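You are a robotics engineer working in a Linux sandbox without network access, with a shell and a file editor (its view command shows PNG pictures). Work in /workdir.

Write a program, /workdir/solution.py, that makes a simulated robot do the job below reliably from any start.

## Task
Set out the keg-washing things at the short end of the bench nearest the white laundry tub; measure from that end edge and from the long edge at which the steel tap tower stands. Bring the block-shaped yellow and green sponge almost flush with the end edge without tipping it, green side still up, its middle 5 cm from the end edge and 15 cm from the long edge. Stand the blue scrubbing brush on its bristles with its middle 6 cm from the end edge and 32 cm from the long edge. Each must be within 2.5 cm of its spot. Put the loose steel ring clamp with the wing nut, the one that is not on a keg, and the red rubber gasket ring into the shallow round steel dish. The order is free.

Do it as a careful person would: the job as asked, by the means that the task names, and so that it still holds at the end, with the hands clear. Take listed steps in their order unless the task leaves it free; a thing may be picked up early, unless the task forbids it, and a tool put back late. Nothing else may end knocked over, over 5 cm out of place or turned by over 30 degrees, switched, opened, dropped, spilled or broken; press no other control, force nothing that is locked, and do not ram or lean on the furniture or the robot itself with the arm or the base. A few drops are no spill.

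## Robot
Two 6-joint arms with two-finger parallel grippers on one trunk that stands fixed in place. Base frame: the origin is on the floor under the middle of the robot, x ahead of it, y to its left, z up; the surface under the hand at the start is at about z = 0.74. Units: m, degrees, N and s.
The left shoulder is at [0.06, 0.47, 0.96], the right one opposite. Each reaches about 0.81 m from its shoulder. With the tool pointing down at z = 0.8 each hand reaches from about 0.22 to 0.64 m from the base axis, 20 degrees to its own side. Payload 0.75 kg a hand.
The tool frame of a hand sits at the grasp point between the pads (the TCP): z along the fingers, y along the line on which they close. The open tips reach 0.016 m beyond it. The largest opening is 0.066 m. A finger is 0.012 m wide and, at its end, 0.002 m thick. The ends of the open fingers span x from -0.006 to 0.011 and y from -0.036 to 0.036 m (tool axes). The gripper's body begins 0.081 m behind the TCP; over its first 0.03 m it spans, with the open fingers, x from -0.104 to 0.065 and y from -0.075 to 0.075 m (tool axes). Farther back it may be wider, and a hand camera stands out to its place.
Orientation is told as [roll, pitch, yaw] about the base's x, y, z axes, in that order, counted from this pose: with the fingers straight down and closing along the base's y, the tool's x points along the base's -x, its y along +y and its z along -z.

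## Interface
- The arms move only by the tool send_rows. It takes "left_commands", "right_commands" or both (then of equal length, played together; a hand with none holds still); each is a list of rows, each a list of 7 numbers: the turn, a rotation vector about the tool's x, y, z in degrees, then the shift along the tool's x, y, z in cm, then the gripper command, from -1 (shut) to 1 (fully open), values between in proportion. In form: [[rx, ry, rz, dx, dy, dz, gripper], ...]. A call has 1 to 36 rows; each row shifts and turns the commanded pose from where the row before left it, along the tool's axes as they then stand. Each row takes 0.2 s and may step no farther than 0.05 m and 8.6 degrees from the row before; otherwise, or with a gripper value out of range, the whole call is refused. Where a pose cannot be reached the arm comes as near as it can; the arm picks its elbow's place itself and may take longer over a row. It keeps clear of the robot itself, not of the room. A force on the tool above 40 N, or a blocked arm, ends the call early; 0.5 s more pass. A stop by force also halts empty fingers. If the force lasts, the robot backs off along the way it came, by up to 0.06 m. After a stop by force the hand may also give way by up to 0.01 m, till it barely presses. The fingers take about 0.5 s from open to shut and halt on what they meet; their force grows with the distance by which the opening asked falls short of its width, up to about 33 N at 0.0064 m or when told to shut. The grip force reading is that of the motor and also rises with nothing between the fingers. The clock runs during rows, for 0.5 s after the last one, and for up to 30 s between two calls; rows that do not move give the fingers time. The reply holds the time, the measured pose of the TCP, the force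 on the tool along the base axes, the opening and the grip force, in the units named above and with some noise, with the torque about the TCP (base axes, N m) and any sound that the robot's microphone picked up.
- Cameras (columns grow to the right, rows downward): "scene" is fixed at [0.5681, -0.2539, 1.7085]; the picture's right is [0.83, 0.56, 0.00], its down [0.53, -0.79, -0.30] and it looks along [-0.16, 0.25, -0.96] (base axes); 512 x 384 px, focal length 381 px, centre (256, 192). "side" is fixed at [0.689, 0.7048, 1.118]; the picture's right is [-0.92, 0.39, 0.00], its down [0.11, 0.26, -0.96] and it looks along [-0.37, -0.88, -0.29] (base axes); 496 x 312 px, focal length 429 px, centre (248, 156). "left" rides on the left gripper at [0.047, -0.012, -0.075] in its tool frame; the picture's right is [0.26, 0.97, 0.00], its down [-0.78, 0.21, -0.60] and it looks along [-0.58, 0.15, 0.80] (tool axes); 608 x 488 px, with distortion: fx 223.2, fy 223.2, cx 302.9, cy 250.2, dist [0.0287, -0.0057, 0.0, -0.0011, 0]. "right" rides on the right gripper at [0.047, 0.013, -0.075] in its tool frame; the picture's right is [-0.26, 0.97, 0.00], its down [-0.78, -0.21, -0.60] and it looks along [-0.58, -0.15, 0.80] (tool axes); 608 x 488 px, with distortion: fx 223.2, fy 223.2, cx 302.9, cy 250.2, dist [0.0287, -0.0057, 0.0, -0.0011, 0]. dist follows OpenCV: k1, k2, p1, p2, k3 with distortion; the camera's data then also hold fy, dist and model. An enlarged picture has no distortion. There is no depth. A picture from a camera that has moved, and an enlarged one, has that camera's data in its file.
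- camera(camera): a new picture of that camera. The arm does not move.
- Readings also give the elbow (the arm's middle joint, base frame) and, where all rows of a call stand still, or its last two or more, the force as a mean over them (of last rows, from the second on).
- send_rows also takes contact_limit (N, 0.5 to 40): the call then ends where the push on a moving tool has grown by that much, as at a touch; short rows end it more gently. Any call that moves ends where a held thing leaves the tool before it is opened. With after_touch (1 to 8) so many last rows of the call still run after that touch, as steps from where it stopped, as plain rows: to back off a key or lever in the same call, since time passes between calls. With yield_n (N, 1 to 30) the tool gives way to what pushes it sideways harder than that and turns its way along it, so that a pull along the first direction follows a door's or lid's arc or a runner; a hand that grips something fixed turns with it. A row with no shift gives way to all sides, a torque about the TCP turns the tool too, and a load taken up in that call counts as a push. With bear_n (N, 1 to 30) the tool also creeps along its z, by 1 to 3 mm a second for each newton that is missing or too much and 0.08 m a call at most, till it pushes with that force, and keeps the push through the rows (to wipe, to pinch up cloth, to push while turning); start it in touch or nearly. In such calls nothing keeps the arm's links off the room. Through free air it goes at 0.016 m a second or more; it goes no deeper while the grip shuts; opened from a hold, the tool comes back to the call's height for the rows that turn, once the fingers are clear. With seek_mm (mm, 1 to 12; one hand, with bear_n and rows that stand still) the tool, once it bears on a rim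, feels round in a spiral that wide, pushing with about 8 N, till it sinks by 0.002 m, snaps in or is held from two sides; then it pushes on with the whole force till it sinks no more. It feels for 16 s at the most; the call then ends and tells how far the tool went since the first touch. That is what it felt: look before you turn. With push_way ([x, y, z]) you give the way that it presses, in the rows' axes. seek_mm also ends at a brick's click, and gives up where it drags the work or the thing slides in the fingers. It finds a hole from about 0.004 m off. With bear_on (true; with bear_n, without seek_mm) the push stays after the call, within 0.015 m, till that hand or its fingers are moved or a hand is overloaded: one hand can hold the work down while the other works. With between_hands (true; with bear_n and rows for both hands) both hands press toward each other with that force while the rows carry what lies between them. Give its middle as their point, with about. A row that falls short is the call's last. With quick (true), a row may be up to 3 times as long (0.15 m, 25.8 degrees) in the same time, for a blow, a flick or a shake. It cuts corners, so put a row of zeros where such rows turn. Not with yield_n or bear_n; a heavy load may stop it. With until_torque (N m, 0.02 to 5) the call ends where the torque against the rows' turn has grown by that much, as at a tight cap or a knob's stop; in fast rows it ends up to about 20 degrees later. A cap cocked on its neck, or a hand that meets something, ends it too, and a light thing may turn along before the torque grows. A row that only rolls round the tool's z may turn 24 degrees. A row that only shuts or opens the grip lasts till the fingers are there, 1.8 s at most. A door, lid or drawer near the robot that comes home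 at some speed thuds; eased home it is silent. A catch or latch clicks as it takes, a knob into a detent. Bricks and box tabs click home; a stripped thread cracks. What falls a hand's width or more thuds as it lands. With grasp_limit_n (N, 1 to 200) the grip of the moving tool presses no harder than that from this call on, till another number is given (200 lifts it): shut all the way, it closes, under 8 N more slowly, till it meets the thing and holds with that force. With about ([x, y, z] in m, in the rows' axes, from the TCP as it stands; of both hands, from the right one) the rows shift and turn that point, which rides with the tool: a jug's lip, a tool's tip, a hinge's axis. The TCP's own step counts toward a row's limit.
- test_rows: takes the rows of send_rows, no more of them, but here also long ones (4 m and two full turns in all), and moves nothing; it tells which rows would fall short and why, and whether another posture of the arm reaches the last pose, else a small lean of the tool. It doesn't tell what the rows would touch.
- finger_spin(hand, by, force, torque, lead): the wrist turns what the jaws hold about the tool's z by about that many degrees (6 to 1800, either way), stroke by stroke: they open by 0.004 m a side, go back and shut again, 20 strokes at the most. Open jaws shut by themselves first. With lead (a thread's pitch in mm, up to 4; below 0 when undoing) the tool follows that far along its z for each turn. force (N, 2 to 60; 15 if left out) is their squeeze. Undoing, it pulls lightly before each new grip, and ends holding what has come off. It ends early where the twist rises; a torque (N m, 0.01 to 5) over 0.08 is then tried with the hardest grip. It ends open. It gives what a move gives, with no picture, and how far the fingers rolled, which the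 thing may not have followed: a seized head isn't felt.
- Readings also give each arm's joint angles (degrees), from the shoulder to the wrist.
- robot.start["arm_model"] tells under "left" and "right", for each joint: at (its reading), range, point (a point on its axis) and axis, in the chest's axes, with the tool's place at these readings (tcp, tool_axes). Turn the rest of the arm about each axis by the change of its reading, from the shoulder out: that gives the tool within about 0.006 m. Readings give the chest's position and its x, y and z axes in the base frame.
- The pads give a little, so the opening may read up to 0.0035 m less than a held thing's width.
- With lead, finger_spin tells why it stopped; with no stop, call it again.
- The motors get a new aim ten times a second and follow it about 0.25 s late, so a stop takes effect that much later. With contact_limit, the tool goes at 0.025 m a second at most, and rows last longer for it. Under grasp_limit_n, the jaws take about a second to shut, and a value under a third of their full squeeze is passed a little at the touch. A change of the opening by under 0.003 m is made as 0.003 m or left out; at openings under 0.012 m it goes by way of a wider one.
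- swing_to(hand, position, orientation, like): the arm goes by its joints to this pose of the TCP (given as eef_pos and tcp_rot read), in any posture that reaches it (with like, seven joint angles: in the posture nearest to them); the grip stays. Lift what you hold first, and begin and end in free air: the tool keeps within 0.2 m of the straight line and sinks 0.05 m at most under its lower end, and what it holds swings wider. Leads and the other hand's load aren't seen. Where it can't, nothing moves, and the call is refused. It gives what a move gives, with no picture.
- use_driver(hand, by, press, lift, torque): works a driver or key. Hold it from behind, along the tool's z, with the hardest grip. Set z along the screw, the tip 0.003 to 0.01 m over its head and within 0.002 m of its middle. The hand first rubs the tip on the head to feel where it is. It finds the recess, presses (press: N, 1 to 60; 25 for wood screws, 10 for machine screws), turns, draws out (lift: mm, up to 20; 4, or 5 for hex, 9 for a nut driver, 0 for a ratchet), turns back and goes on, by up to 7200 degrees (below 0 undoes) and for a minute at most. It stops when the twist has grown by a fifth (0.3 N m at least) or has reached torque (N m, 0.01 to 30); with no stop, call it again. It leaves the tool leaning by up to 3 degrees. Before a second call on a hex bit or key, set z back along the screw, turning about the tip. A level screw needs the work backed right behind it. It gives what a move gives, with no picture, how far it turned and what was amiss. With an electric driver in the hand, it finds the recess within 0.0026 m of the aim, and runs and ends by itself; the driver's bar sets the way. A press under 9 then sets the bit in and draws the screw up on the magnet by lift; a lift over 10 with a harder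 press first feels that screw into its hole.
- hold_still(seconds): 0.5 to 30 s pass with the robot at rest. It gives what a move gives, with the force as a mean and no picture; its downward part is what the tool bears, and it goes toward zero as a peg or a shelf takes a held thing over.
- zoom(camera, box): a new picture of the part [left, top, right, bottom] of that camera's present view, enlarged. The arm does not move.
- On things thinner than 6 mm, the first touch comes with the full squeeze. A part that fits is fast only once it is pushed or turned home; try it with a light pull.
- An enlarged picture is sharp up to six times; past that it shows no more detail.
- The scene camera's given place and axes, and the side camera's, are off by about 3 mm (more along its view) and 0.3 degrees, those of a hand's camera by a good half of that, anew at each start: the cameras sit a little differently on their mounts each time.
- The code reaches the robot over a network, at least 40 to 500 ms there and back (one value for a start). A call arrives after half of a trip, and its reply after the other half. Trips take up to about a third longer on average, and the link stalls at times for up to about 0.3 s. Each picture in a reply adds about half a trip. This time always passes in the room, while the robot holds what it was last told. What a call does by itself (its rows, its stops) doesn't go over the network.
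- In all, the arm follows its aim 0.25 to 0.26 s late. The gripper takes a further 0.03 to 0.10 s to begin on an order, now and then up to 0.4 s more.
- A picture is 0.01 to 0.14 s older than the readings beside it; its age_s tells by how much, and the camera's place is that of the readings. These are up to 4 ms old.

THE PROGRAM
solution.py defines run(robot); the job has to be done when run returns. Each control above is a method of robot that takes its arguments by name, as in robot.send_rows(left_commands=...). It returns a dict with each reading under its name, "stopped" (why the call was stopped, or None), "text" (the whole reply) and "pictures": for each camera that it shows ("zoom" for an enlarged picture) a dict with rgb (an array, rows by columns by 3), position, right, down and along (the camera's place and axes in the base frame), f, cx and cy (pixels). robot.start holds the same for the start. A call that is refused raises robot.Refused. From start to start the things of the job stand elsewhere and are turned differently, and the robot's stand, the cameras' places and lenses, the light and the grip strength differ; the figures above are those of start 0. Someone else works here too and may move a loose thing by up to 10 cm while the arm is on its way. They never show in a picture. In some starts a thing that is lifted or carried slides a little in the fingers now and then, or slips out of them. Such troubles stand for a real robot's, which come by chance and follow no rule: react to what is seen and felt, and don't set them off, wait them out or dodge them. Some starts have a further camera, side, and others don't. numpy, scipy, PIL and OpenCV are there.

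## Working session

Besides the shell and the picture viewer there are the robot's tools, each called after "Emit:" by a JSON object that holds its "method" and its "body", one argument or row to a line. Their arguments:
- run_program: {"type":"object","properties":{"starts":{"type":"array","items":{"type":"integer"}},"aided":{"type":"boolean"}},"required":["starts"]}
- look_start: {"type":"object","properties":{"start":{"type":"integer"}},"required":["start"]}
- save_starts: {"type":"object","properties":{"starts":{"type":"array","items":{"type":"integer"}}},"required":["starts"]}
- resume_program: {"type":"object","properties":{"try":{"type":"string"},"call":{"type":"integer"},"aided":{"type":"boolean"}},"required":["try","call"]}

Start 0 reads:
clock: 0.0
left_eef_pos: [0.2764, 0.0885, 1.0823]
left_tcp_rot: [0.6, 0.4, -0.1]
left_ft_force: [0.5, 0.4, 0.1]
left_wrist_torque: [0.01, 0.0, 0.01]
left_width: 0.0661
left_grip_force: 0.1
left_joint angles: [60.4, 17.2, 0.0, 62.7, 0.1, 100.8, 60.3]
left_elbow: [0.132, 0.3431, 1.2289]
right_eef_pos: [0.3257, -0.137, 1.046]
right_tcp_rot: [-0.5, 0.6, 0.1]
right_ft_force: [0.0, 0.3, -0.1]
right_wrist_torque: [-0.02, -0.01, 0.01]
right_width: 0.0661
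right_grip_force: 0.0
right_joint angles: [51.3, 13.7, 0.0, 74.7, 0.2, 92.4, 51.2]
right_elbow: [0.1412, -0.3691, 1.2371]
chest position: [-0.0, 0.0, 0.9601]
chest axes: [[1.0, 0.0, 0.0], [0.0, 1.0, 0.0], [0.0, 0.0, 1.0]]
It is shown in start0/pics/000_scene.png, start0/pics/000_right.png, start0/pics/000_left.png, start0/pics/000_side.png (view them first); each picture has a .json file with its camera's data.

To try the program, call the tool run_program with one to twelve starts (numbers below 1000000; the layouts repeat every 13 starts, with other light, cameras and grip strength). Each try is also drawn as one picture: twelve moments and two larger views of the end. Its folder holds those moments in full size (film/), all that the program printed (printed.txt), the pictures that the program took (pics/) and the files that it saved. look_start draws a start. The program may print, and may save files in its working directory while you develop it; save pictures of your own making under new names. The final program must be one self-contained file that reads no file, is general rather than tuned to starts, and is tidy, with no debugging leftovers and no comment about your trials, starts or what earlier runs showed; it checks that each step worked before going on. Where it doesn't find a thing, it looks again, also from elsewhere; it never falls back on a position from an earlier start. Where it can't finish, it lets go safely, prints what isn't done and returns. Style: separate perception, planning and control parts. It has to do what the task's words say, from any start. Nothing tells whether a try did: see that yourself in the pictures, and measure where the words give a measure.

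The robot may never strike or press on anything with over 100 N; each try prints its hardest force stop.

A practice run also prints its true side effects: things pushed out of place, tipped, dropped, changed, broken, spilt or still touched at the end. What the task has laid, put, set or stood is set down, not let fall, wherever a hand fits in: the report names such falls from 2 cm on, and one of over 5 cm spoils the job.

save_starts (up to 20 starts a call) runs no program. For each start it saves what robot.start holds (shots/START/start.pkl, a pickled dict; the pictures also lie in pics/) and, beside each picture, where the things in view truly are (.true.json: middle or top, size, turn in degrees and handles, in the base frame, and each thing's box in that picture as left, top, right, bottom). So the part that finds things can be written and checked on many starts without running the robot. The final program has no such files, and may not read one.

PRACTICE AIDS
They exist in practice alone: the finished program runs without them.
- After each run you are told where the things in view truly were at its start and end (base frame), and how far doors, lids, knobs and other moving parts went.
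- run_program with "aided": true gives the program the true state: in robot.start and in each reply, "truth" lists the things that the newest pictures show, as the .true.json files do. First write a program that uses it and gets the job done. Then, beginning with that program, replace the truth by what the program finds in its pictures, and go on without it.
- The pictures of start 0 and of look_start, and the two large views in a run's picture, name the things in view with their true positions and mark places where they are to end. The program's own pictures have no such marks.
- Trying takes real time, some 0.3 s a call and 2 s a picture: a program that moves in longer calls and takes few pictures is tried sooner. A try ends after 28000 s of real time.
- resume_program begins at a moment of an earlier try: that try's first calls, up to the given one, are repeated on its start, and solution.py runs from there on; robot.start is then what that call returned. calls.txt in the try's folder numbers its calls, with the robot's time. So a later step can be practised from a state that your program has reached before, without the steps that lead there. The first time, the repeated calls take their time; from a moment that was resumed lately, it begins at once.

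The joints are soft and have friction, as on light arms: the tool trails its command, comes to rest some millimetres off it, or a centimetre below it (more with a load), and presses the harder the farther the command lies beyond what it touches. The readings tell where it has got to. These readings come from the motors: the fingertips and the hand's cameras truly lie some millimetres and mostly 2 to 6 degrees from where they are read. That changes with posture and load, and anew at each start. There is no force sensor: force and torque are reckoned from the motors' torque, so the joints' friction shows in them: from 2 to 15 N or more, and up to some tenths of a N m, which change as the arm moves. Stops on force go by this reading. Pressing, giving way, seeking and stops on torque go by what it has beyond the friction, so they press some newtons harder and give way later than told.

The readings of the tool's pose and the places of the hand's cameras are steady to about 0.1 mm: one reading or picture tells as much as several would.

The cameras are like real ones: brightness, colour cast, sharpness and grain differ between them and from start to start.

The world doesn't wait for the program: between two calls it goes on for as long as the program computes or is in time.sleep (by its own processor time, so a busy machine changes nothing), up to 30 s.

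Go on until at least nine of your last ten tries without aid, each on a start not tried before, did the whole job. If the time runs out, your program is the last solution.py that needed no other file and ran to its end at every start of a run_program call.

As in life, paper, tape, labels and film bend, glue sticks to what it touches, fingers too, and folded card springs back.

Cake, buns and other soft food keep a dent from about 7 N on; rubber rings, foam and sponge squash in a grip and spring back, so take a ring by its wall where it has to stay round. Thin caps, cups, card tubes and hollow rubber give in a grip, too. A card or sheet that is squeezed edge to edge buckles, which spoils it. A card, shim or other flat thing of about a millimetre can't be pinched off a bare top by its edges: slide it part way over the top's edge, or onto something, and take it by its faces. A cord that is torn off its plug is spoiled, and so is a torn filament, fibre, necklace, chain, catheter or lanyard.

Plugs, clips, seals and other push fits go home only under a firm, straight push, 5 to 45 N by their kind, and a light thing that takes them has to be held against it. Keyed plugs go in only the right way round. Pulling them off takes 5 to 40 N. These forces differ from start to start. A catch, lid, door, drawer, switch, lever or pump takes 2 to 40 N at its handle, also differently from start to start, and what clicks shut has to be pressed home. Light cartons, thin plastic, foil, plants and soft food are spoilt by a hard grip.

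```bash
cd /workdir; ls -laR . | head -60; nproc; free -g; python3 -c "import numpy, scipy, cv2, PIL, sys; print(sys.version, numpy.__version__, scipy.__version__, cv2.__version__, PIL.__version__)"; pip list 2>/dev/null | head -80
```

```text
.:
total 16
drwxr-xr-x  4 agent agent 4096 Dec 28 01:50 .
drwxr-xr-x 22 root  root  4096 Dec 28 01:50 ..
drwxr-xr-x  2 agent agent 4096 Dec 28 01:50 pics
drwxr-xr-x  3 agent agent 4096 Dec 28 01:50 start0

./pics:
total 8
drwxr-xr-x 2 agent agent 4096 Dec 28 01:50 .
drwxr-xr-x 4 agent agent 4096 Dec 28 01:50 ..

./start0:
total 12
drwxr-xr-x 3 agent agent 4096 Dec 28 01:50 .
drwxr-xr-x 4 agent agent 4096 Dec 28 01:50 ..
drwxr-xr-x 2 agent agent 4096 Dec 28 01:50 pics

./start0/pics:
total 1372
drwxr-xr-x 2 agent agent   4096 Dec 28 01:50 .
drwxr-xr-x 3 agent agent   4096 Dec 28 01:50 ..
-rw-r--r-- 1 agent agent    272 Jan  1  1970 000_left.json
-rw-r--r-- 1 agent agent 424701 Jan  1  1970 000_left.png
-rw-r--r-- 1 agent agent    276 Jan  1  1970 000_right.json
-rw-r--r-- 1 agent agent 343798 Jan  1  1970 000_right.png
-rw-r--r-- 1 agent agent    196 Jan  1  1970 000_scene.json
-rw-r--r-- 1 agent agent 356302 Jan  1  1970 000_scene.png
-rw-r--r-- 1 agent agent    195 Jan  1  1970 000_side.json
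-rw-r--r-- 1 agent agent 251984 Jan  1  1970 000_side.png
2
               total        used        free      shared  buff/cache   available
Mem:               3           0           3           0           0           3
Swap:              0           0           0
3.13.15 (main, Aug  5 2026, 12:25:43) [GCC 15.3.0] 2.3.5 1.16.1 4.12.0 12.3.0
```

View /workdir/start0/pics/000_scene.png

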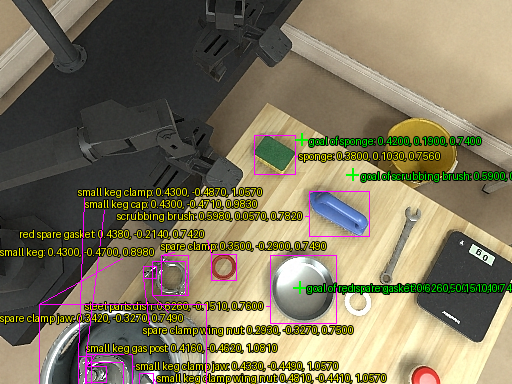

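View /workdir/start0/pics/000_right.png

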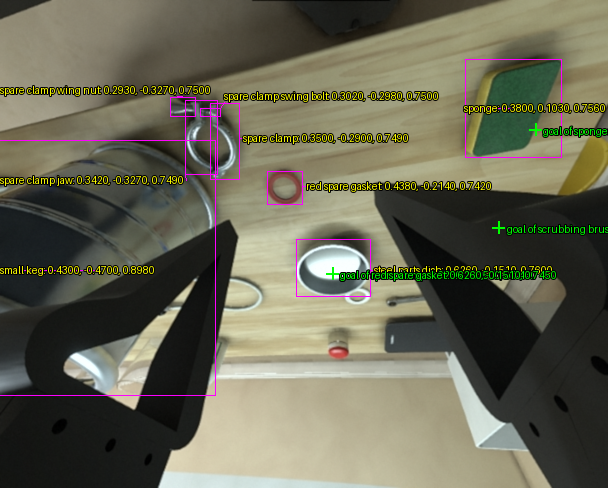

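View /workdir/start0/pics/000_left.png

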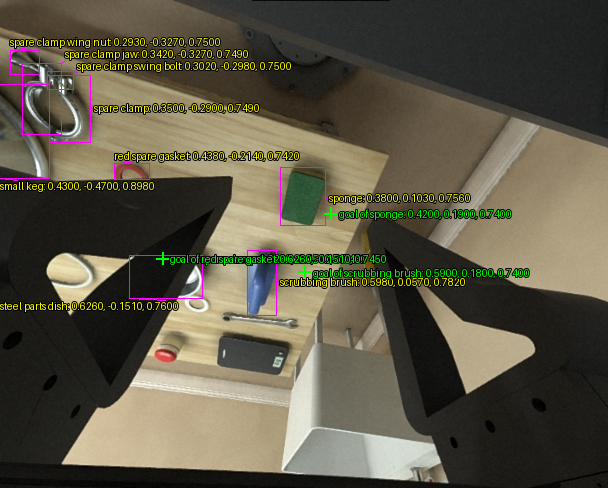

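View /workdir/start0/pics/000_side.png

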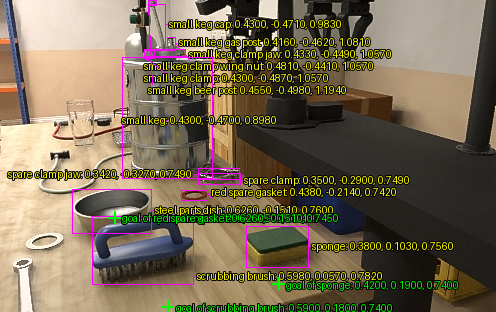

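Emit:
{"method": "save_starts", "body": {
  "starts": [0,1,2,3,4,5,6,7,8,9,10,11,12,13,14,15,16,17,18,19]
}}

```text
shots/0: start.pkl, pics/000_scene.true.json, pics/000_right.true.json, pics/000_left.true.json, pics/000_side.true.json
shots/1: start.pkl, pics/000_scene.true.json, pics/000_right.true.json, pics/000_left.true.json, pics/000_side.true.json
shots/2: start.pkl, pics/000_scene.true.json, pics/000_right.true.json, pics/000_left.true.json, pics/000_side.true.json
shots/3: start.pkl, pics/000_scene.true.json, pics/000_right.true.json, pics/000_left.true.json, pics/000_side.true.json
shots/4: start.pkl, pics/000_scene.true.json, pics/000_right.true.json, pics/000_left.true.json, pics/000_side.true.json
shots/5: start.pkl, pics/000_scene.true.json, pics/000_right.true.json, pics/000_left.true.json, pics/000_side.true.json
shots/6: start.pkl, pics/000_scene.true.json, pics/000_right.true.json, pics/000_left.true.json, pics/000_side.true.json
shots/7: start.pkl, pics/000_scene.true.json, pics/000_right.true.json, pics/000_left.true.json, pics/000_side.true.json
shots/8: start.pkl, pics/000_scene.true.json, pics/000_right.true.json, pics/000_left.true.json, pics/000_side.true.json
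shots/9: start.pkl, pics/000_scene.true.json, pics/000_right.true.json, pics/000_left.true.json, pics/000_side.true.json
shots/10: start.pkl, pics/000_scene.true.json, pics/000_right.true.json, pics/000_left.true.json, pics/000_side.true.json
shots/11: start.pkl, pics/000_scene.true.json, pics/000_right.true.json, pics/000_left.true.json, pics/000_side.true.json
shots/12: start.pkl, pics/000_scene.true.json, pics/000_right.true.json, pics/000_left.true.json, pics/000_side.true.json
shots/13: start.pkl, pics/000_scene.true.json, pics/000_right.true.json, pics/000_left.true.json, pics/000_side.true.json
shots/14: start.pkl, pics/000_scene.true.json, pics/000_right.true.json, pics/000_left.true.json, pics/000_side.true.json
shots/15: start.pkl, pics/000_scene.true.json, pics/000_right.true.json, pics/000_left.true.json, pics/000_side.true.json
shots/16: start.pkl, pics/000_scene.true.json, pics/000_right.true.json, pics/000_left.true.json, pics/000_side.true.json
shots/17: start.pkl, pics/000_scene.true.json, pics/000_right.true.json, pics/000_left.true.json, pics/000_side.true.json
shots/18: start.pkl, pics/000_scene.true.json, pics/000_right.true.json, pics/000_left.true.json, pics/000_side.true.json
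shots/19: start.pkl, pics/000_scene.true.json, pics/000_right.true.json, pics/000_left.true.json, pics/000_side.true.json
```

```bash
cd /workdir; cat start0/pics/*.json
```

```text
{"position": [0.2303, 0.0761, 1.1569], "right": [-0.2552, 0.9668, 0.01], "down": [0.7799, 0.1996, 0.5933], "along": [0.5716, 0.1592, -0.8049], "f": 223.2, "cx": 302.9, "cy": 250.2, "fy": 223.2, "dist": [0.0287, -0.0057, 0.0, -0.0011, 0], "model": "radial", "age_s": 0.035}{"position": [0.2792, -0.1244, 1.1213], "right": [0.2546, 0.967, -0.0122], "down": [0.7821, -0.1984, 0.5907], "along": [0.5688, -0.1599, -0.8068], "f": 223.2, "cx": 302.9, "cy": 250.2, "fy": 223.2, "dist": [0.0287, -0.0057, 0.0, -0.0011, 0], "model": "radial", "age_s": 0.025}{"position": [0.5681, -0.2539, 1.7085], "right": [0.83, 0.5578, 0.0], "down": [0.5329, -0.7929, -0.2956], "along": [-0.1649, 0.2453, -0.9553], "f": 381.4, "cx": 256.0, "cy": 192.0, "age_s": 0.113}{"position": [0.689, 0.7048, 1.118], "right": [-0.9205, 0.3908, 0.0], "down": [0.1118, 0.2633, -0.9582], "along": [-0.3745, -0.882, -0.2861], "f": 428.6, "cx": 248.0, "cy": 156.0, "age_s": 0.083}
```

```bash
cd /workdir; ls shots/0 shots/0/pics shots/1/pics; cat shots/0/pics/000_scene.true.json; echo; python3 -c "
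import pickle
d=pickle.load(open('shots/0/start.pkl','rb'))
for k,v in d.items():
    if k=='pictures':
        for c,p in v.items():
            print(c,{kk:(vv if kk!='rgb' else vv.shape) for kk,vv in p.items()})
    else: print(k,':',repr(v))
"
```

```text
shots/0:
pics
start.pkl

shots/0/pics:
000_left.json
000_left.png
000_left.true.json
000_right.json
000_right.png
000_right.true.json
000_scene.json
000_scene.png
000_scene.true.json
000_side.json
000_side.png
000_side.true.json

shots/1/pics:
000_left.json
000_left.png
000_left.true.json
000_right.json
000_right.png
000_right.true.json
000_scene.json
000_scene.png
000_scene.true.json
000_side.json
000_side.png
000_side.true.json
{"time_s": 0.0, "things": [{"name": "sponge", "centre": [0.38, 0.103, 0.756], "corners": [[0.335, 0.133, 0.769], [0.335, 0.073, 0.743], [0.425, 0.073, 0.743], [0.425, 0.133, 0.743]], "top_z": 0.772, "box": [254, 135, 295, 174]}, {"name": "bench", "top": [0.55, -0.515, 0.74], "size": [1.46, 0.52], "yaw": 90.0}, {"name": "scrubbing brush", "centre": [0.598, 0.057, 0.782], "size": [0.163, 0.063, 0.084], "yaw": -180.0, "tilt": 0, "foot_top_z": [0.74, 0.824], "handles": [[0.608, 0.057, 0.815]], "box": [309, 191, 369, 236]}, {"name": "spare clamp", "centre": [0.35, -0.29, 0.749], "size": [0.108, 0.045, 0.017], "yaw": 163.0, "tilt": 1, "foot_top_z": [0.74, 0.759], "box": [161, 255, 188, 295]}, {"name": "steel parts dish", "centre": [0.626, -0.151, 0.76], "size": [0.152, 0.152, 0.04], "yaw": -105.0, "tilt": 0, "foot_top_z": [0.74, 0.78], "box": [270, 255, 336, 323]}, {"name": "red spare gasket", "centre": [0.438, -0.214, 0.742], "size": [0.063, 0.06, 0.005], "yaw": 58.0, "tilt": 0, "foot_top_z": [0.74, 0.745], "box": [211, 254, 236, 280]}, {"name": "small keg clamp jaw", "centre": [0.433, -0.449,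 1.057], "handles": [[0.475, -0.464, 1.057]], "moves": "turns", "axis": [0.0, 0.0, 1.0], "pivot": [0.385, -0.464, 1.057], "now": -0.2, "shut_open": [0.0, 115.0], "box": [86, 354, 132, 384]}, {"name": "spare clamp swing bolt", "centre": [0.302, -0.298, 0.75], "handles": [[0.293, -0.327, 0.75]], "moves": "turns", "axis": [-0.01, -0.01, -1.0], "pivot": [0.307, -0.281, 0.75], "now": 0.1, "shut_open": [0.0, 95.0]}, {"name": "small keg gas post", "centre": [0.416, -0.462, 1.081], "moves": "turns", "axis": [0.0, 0.0, 1.0], "pivot": [0.416, -0.462, 1.066], "now": 0.0, "shut_open": [0.0, 180.0], "box": [86, 366, 106, 382]}, {"name": "small keg clamp wing nut", "centre": [0.481, -0.441, 1.057], "handles": [[0.481, -0.436, 1.057]], "moves": "turns", "axis": [0.14, 0.99, 0.0], "pivot": [0.478, -0.46, 1.057], "now": 4.7, "shut_open": [0.0, 2520.0], "box": [139, 373, 153, 384]}, {"name": "spare clamp jaw", "centre": [0.342, -0.327, 0.749], "handles": [[0.302, -0.305, 0.75]], "moves": "turns", "axis": [0.01, 0.01, 1.0], "pivot": [0.391, -0.319, 0.749], "now": -0.1, "shut_open": [0.0, 115.0], "box": [152, 261, 185, 295]}, {"name": "spare clamp wing nut", "centre": [0.293, -0.327, 0.75], "handles": [[0.291, -0.332, 0.75]], "moves": "turns", "axis": [-0.29, -0.96, 0.01], "pivot": [0.299, -0.309, 0.75], "now": 46.0, "shut_open": [0.0, 2520.0], "box": [143, 266, 156, 278]}, {"name": "small keg cap", "centre": [0.43, -0.471, 0.983], "size": [0.066, 0.064, 0.403], "yaw": 90.0, "tilt": 0, "foot_top_z": [0.782, 1.185], "handles": [[0.444, -0.483, 1.13]], "box": [85, 362, 123, 384]}, {"name": "small keg clamp", "centre": [0.43, -0.487, 1.057], "size": [0.108, 0.045, 0.017], "yaw": -8.0, "tilt": 0, "foot_top_z": [1.049, 1.066], "box": [78, 356, 91, 384]}, {"name": "small keg", "centre": [0.43, -0.47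, 0.898], "size": [0.235, 0.235, 0.316], "yaw": 90.0, "tilt": 0, "foot_top_z": [0.74, 1.056], "handles": [[0.325, -0.463, 1.03], [0.535, -0.477, 1.03]], "box": [39, 304, 206, 384]}, {"name": "small keg beer post", "centre": [0.455, -0.498, 1.194], "moves": "turns", "axis": [0.17, -0.23, 0.96], "pivot": [0.453, -0.495, 1.18], "now": 0.0, "shut_open": [0.0, 180.0]}]}
stopped : None
text : 'clock: 0.0\nleft_eef_pos: [0.2764, 0.0885, 1.0823]\nleft_tcp_rot: [0.6, 0.4, -0.1]\nleft_ft_force: [0.5, 0.4, 0.1]\nleft_wrist_torque: [0.01, 0.0, 0.01]\nleft_width: 0.0661\nleft_grip_force: 0.1\nleft_joint angles: [60.4, 17.2, 0.0, 62.7, 0.1, 100.8, 60.3]\nleft_elbow: [0.132, 0.3431, 1.2289]\nright_eef_pos: [0.3257, -0.137, 1.046]\nright_tcp_rot: [-0.5, 0.6, 0.1]\nright_ft_force: [0.0, 0.3, -0.1]\nright_wrist_torque: [-0.02, -0.01, 0.01]\nright_width: 0.0661\nright_grip_force: 0.0\nright_joint angles: [51.3, 13.7, 0.0, 74.7, 0.2, 92.4, 51.2]\nright_elbow: [0.1412, -0.3691, 1.2371]\nchest position: [-0.0, 0.0, 0.9601]\nchest axes: [[1.0, 0.0, 0.0], [0.0, 1.0, 0.0], [0.0, 0.0, 1.0]]'
clock : 0.0
left_eef_pos : [0.2764, 0.0885, 1.0823]
left_tcp_rot : [0.6, 0.4, -0.1]
left_ft_force : [0.5, 0.4, 0.1]
left_wrist_torque : [0.01, 0.0, 0.01]
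left_width : 0.0661
left_grip_force : 0.1
left_joint angles : [60.4, 17.2, 0.0, 62.7, 0.1, 100.8, 60.3]
left_elbow : [0.132, 0.3431, 1.2289]
right_eef_pos : [0.3257, -0.137, 1.046]
right_tcp_rot : [-0.5, 0.6, 0.1]
right_ft_force : [0.0, 0.3, -0.1]
right_wrist_torque : [-0.02, -0.01, 0.01]
right_width : 0.0661
right_grip_force : 0.0
right_joint angles : [51.3, 13.7, 0.0, 74.7, 0.2, 92.4, 51.2]
right_elbow : [0.1412, -0.3691, 1.2371]
chest position : [-0.0, 0.0, 0.9601]
chest axes : [[1.0, 0.0, 0.0], [0.0, 1.0, 0.0], [0.0, 0.0, 1.0]]
scene {'position': array([ 0.5681, -0.2539,  1.7085]), 'right': array([0.83  , 0.5578, 0.    ]), 'down': array([ 0.5329, -0.7929, -0.2956]), 'along': array([-0.1649,  0.2453, -0.9553]), 'f': 381.4, 'cx': 256.0, 'cy': 192.0, 'age_s': 0.113, 'rgb': (384, 512, 3)}
right {'position': array([ 0.2792, -0.1244,  1.1213]), 'right': array([ 0.2546,  0.967 , -0.0122]), 'down': array([ 0.7821, -0.1984,  0.5907]), 'along': array([ 0.5688, -0.1599, -0.8068]), 'f': 223.2, 'cx': 302.9, 'cy': 250.2, 'fy': 223.2, 'dist': array([ 0.0287, -0.0057,  0.    , -0.0011,  0.    ]), 'model': 'radial', 'age_s': 0.025, 'rgb': (488, 608, 3)}
left {'position': array([0.2303, 0.0761, 1.1569]), 'right': array([-0.2552,  0.9668,  0.01  ]), 'down': array([0.7799, 0.1996, 0.5933]), 'along': array([ 0.5716,  0.1592, -0.8049]), 'f': 223.2, 'cx': 302.9, 'cy': 250.2, 'fy': 223.2, 'dist': array([ 0.0287, -0.0057,  0.    , -0.0011,  0.    ]), 'model': 'radial', 'age_s': 0.035, 'rgb': (488, 608, 3)}
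side {'position': array([0.689 , 0.7048, 1.118 ]), 'right': array([-0.9205,  0.3908,  0.    ]), 'down': array([ 0.1118,  0.2633, -0.9582]), 'along': array([-0.3745, -0.882 , -0.2861]), 'f': 428.6, 'cx': 248.0, 'cy': 156.0, 'age_s': 0.083, 'rgb': (312, 496, 3)}
arm_model : {'left': {'at': [60.38, 17.19, 0.0, 62.68, 0.08, 100.84, 60.29], 'range': [[-175.0, 175.0], [-104.0, 70.0], [0.0, 0.0], [2.0, 178.0], [-175.0, 175.0], [-105.0, 126.0], [-175.0, 175.0]], 'point': [[0.06, 0.47, -0.0481], [0.06, 0.47, 0.0], [0.06, 0.47, 0.0], [0.1319, 0.3435, 0.269], [0.2292, 0.1723, 0.3042], [0.2779, 0.0867, 0.3218], [0.2771, 0.0878, 0.2171]], 'axis': [[0.0, 0.0, -1.0], [0.8694, 0.4942, 0.0], [0.0, 0.0, 0.0], [0.8694, 0.4942, 0.0], [-0.4865, 0.8558, -0.176], [0.8695, 0.494, -0.0013], [0.0072, -0.01, 0.9999]], 'slides': [False, False, False, False, False, False, False], 'tcp': [0.2765, 0.0887, 0.1221], 'tool_axes': [[-1.0, 0.0011, 0.0064], [0.0011, 1.0, 0.0099], [-0.0064, 0.01, -0.9999]]}, 'right': {'at': [51.33, 13.73, 0.0, 74.66, 0.18, 92.39, 51.23], 'range': [[-175.0, 175.0], [-104.0, 70.0], [0.0, 0.0], [2.0, 178.0], [-175.0, 175.0], [-105.0, 126.0], [-175.0, 175.0]], 'point': [[0.06, -0.47, -0.048], [0.06, -0.47, 0.0], [0.06, -0.47, 0.0], [0.1406, -0.3692, 0.2773], [0.2655, -0.2131, 0.2829], [0.328, -0.1351, 0.2857], [0.3269, -0.136, 0.181]], 'axis': [[0.0, 0.0, 1.0], [-0.7808, 0.6248, 0.0], [0.0, 0.0, 0.0], [-0.7808, 0.6248, 0.0], [0.6246, 0.7805, 0.0281], [-0.7808, 0.6247, 0.0031], [-0.0108, -0.0087, -0.9999]], 'slides': [False, False, False, False, False, False, False], 'tcp': [0.3259, -0.1368, 0.086], 'tool_axes': [[-0.9999, -0.0011, 0.0101], [-0.0012, 1.0, -0.0086], [-0.01, -0.0087, -0.9999]]}}
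```

```bash
cd /workdir; mkdir -p dev; cat > dev/mont.py <<'E'
import sys,pickle,numpy as np,cv2
def mont(imgs,cols,labels=None):
    h=max(i.shape[0] for i in imgs); w=max(i.shape[1] for i in imgs)
    rows=(len(imgs)+cols-1)//cols
    M=np.zeros((rows*h,cols*w,3),np.uint8)
    for k,i in enumerate(imgs):
        i=np.ascontiguousarray(i).copy()
        if labels: cv2.putText(i,str(labels[k]),(5,20),cv2.FONT_HERSHEY_SIMPLEX,0.6,(255,255,0),2)
        M[(k//cols)*h:(k//cols)*h+i.shape[0],(k%cols)*w:(k%cols)*w+i.shape[1]]=i
    return M
def save(p,M): cv2.imwrite(p,M[...,::-1])
if __name__=='__main__':
    cam=sys.argv[1]; ss=[int(s) for s in sys.argv[3:]]
    imgs=[];L=[]
    for s in ss:
        d=pickle.load(open(f'/workdir/shots/{s}/start.pkl','rb'))
        if cam in d['pictures']: imgs.append(d['pictures'][cam]['rgb']);L.append(s)
    save(sys.argv[2],mont(imgs,3,L))
E
python3 dev/mont.py scene /tmp/a.png 0 1 2 3 4 5 6 7 8; python3 dev/mont.py scene /tmp/b.png 9 10 11 12 13 14 15 16 17
```

```text
(no output)
```

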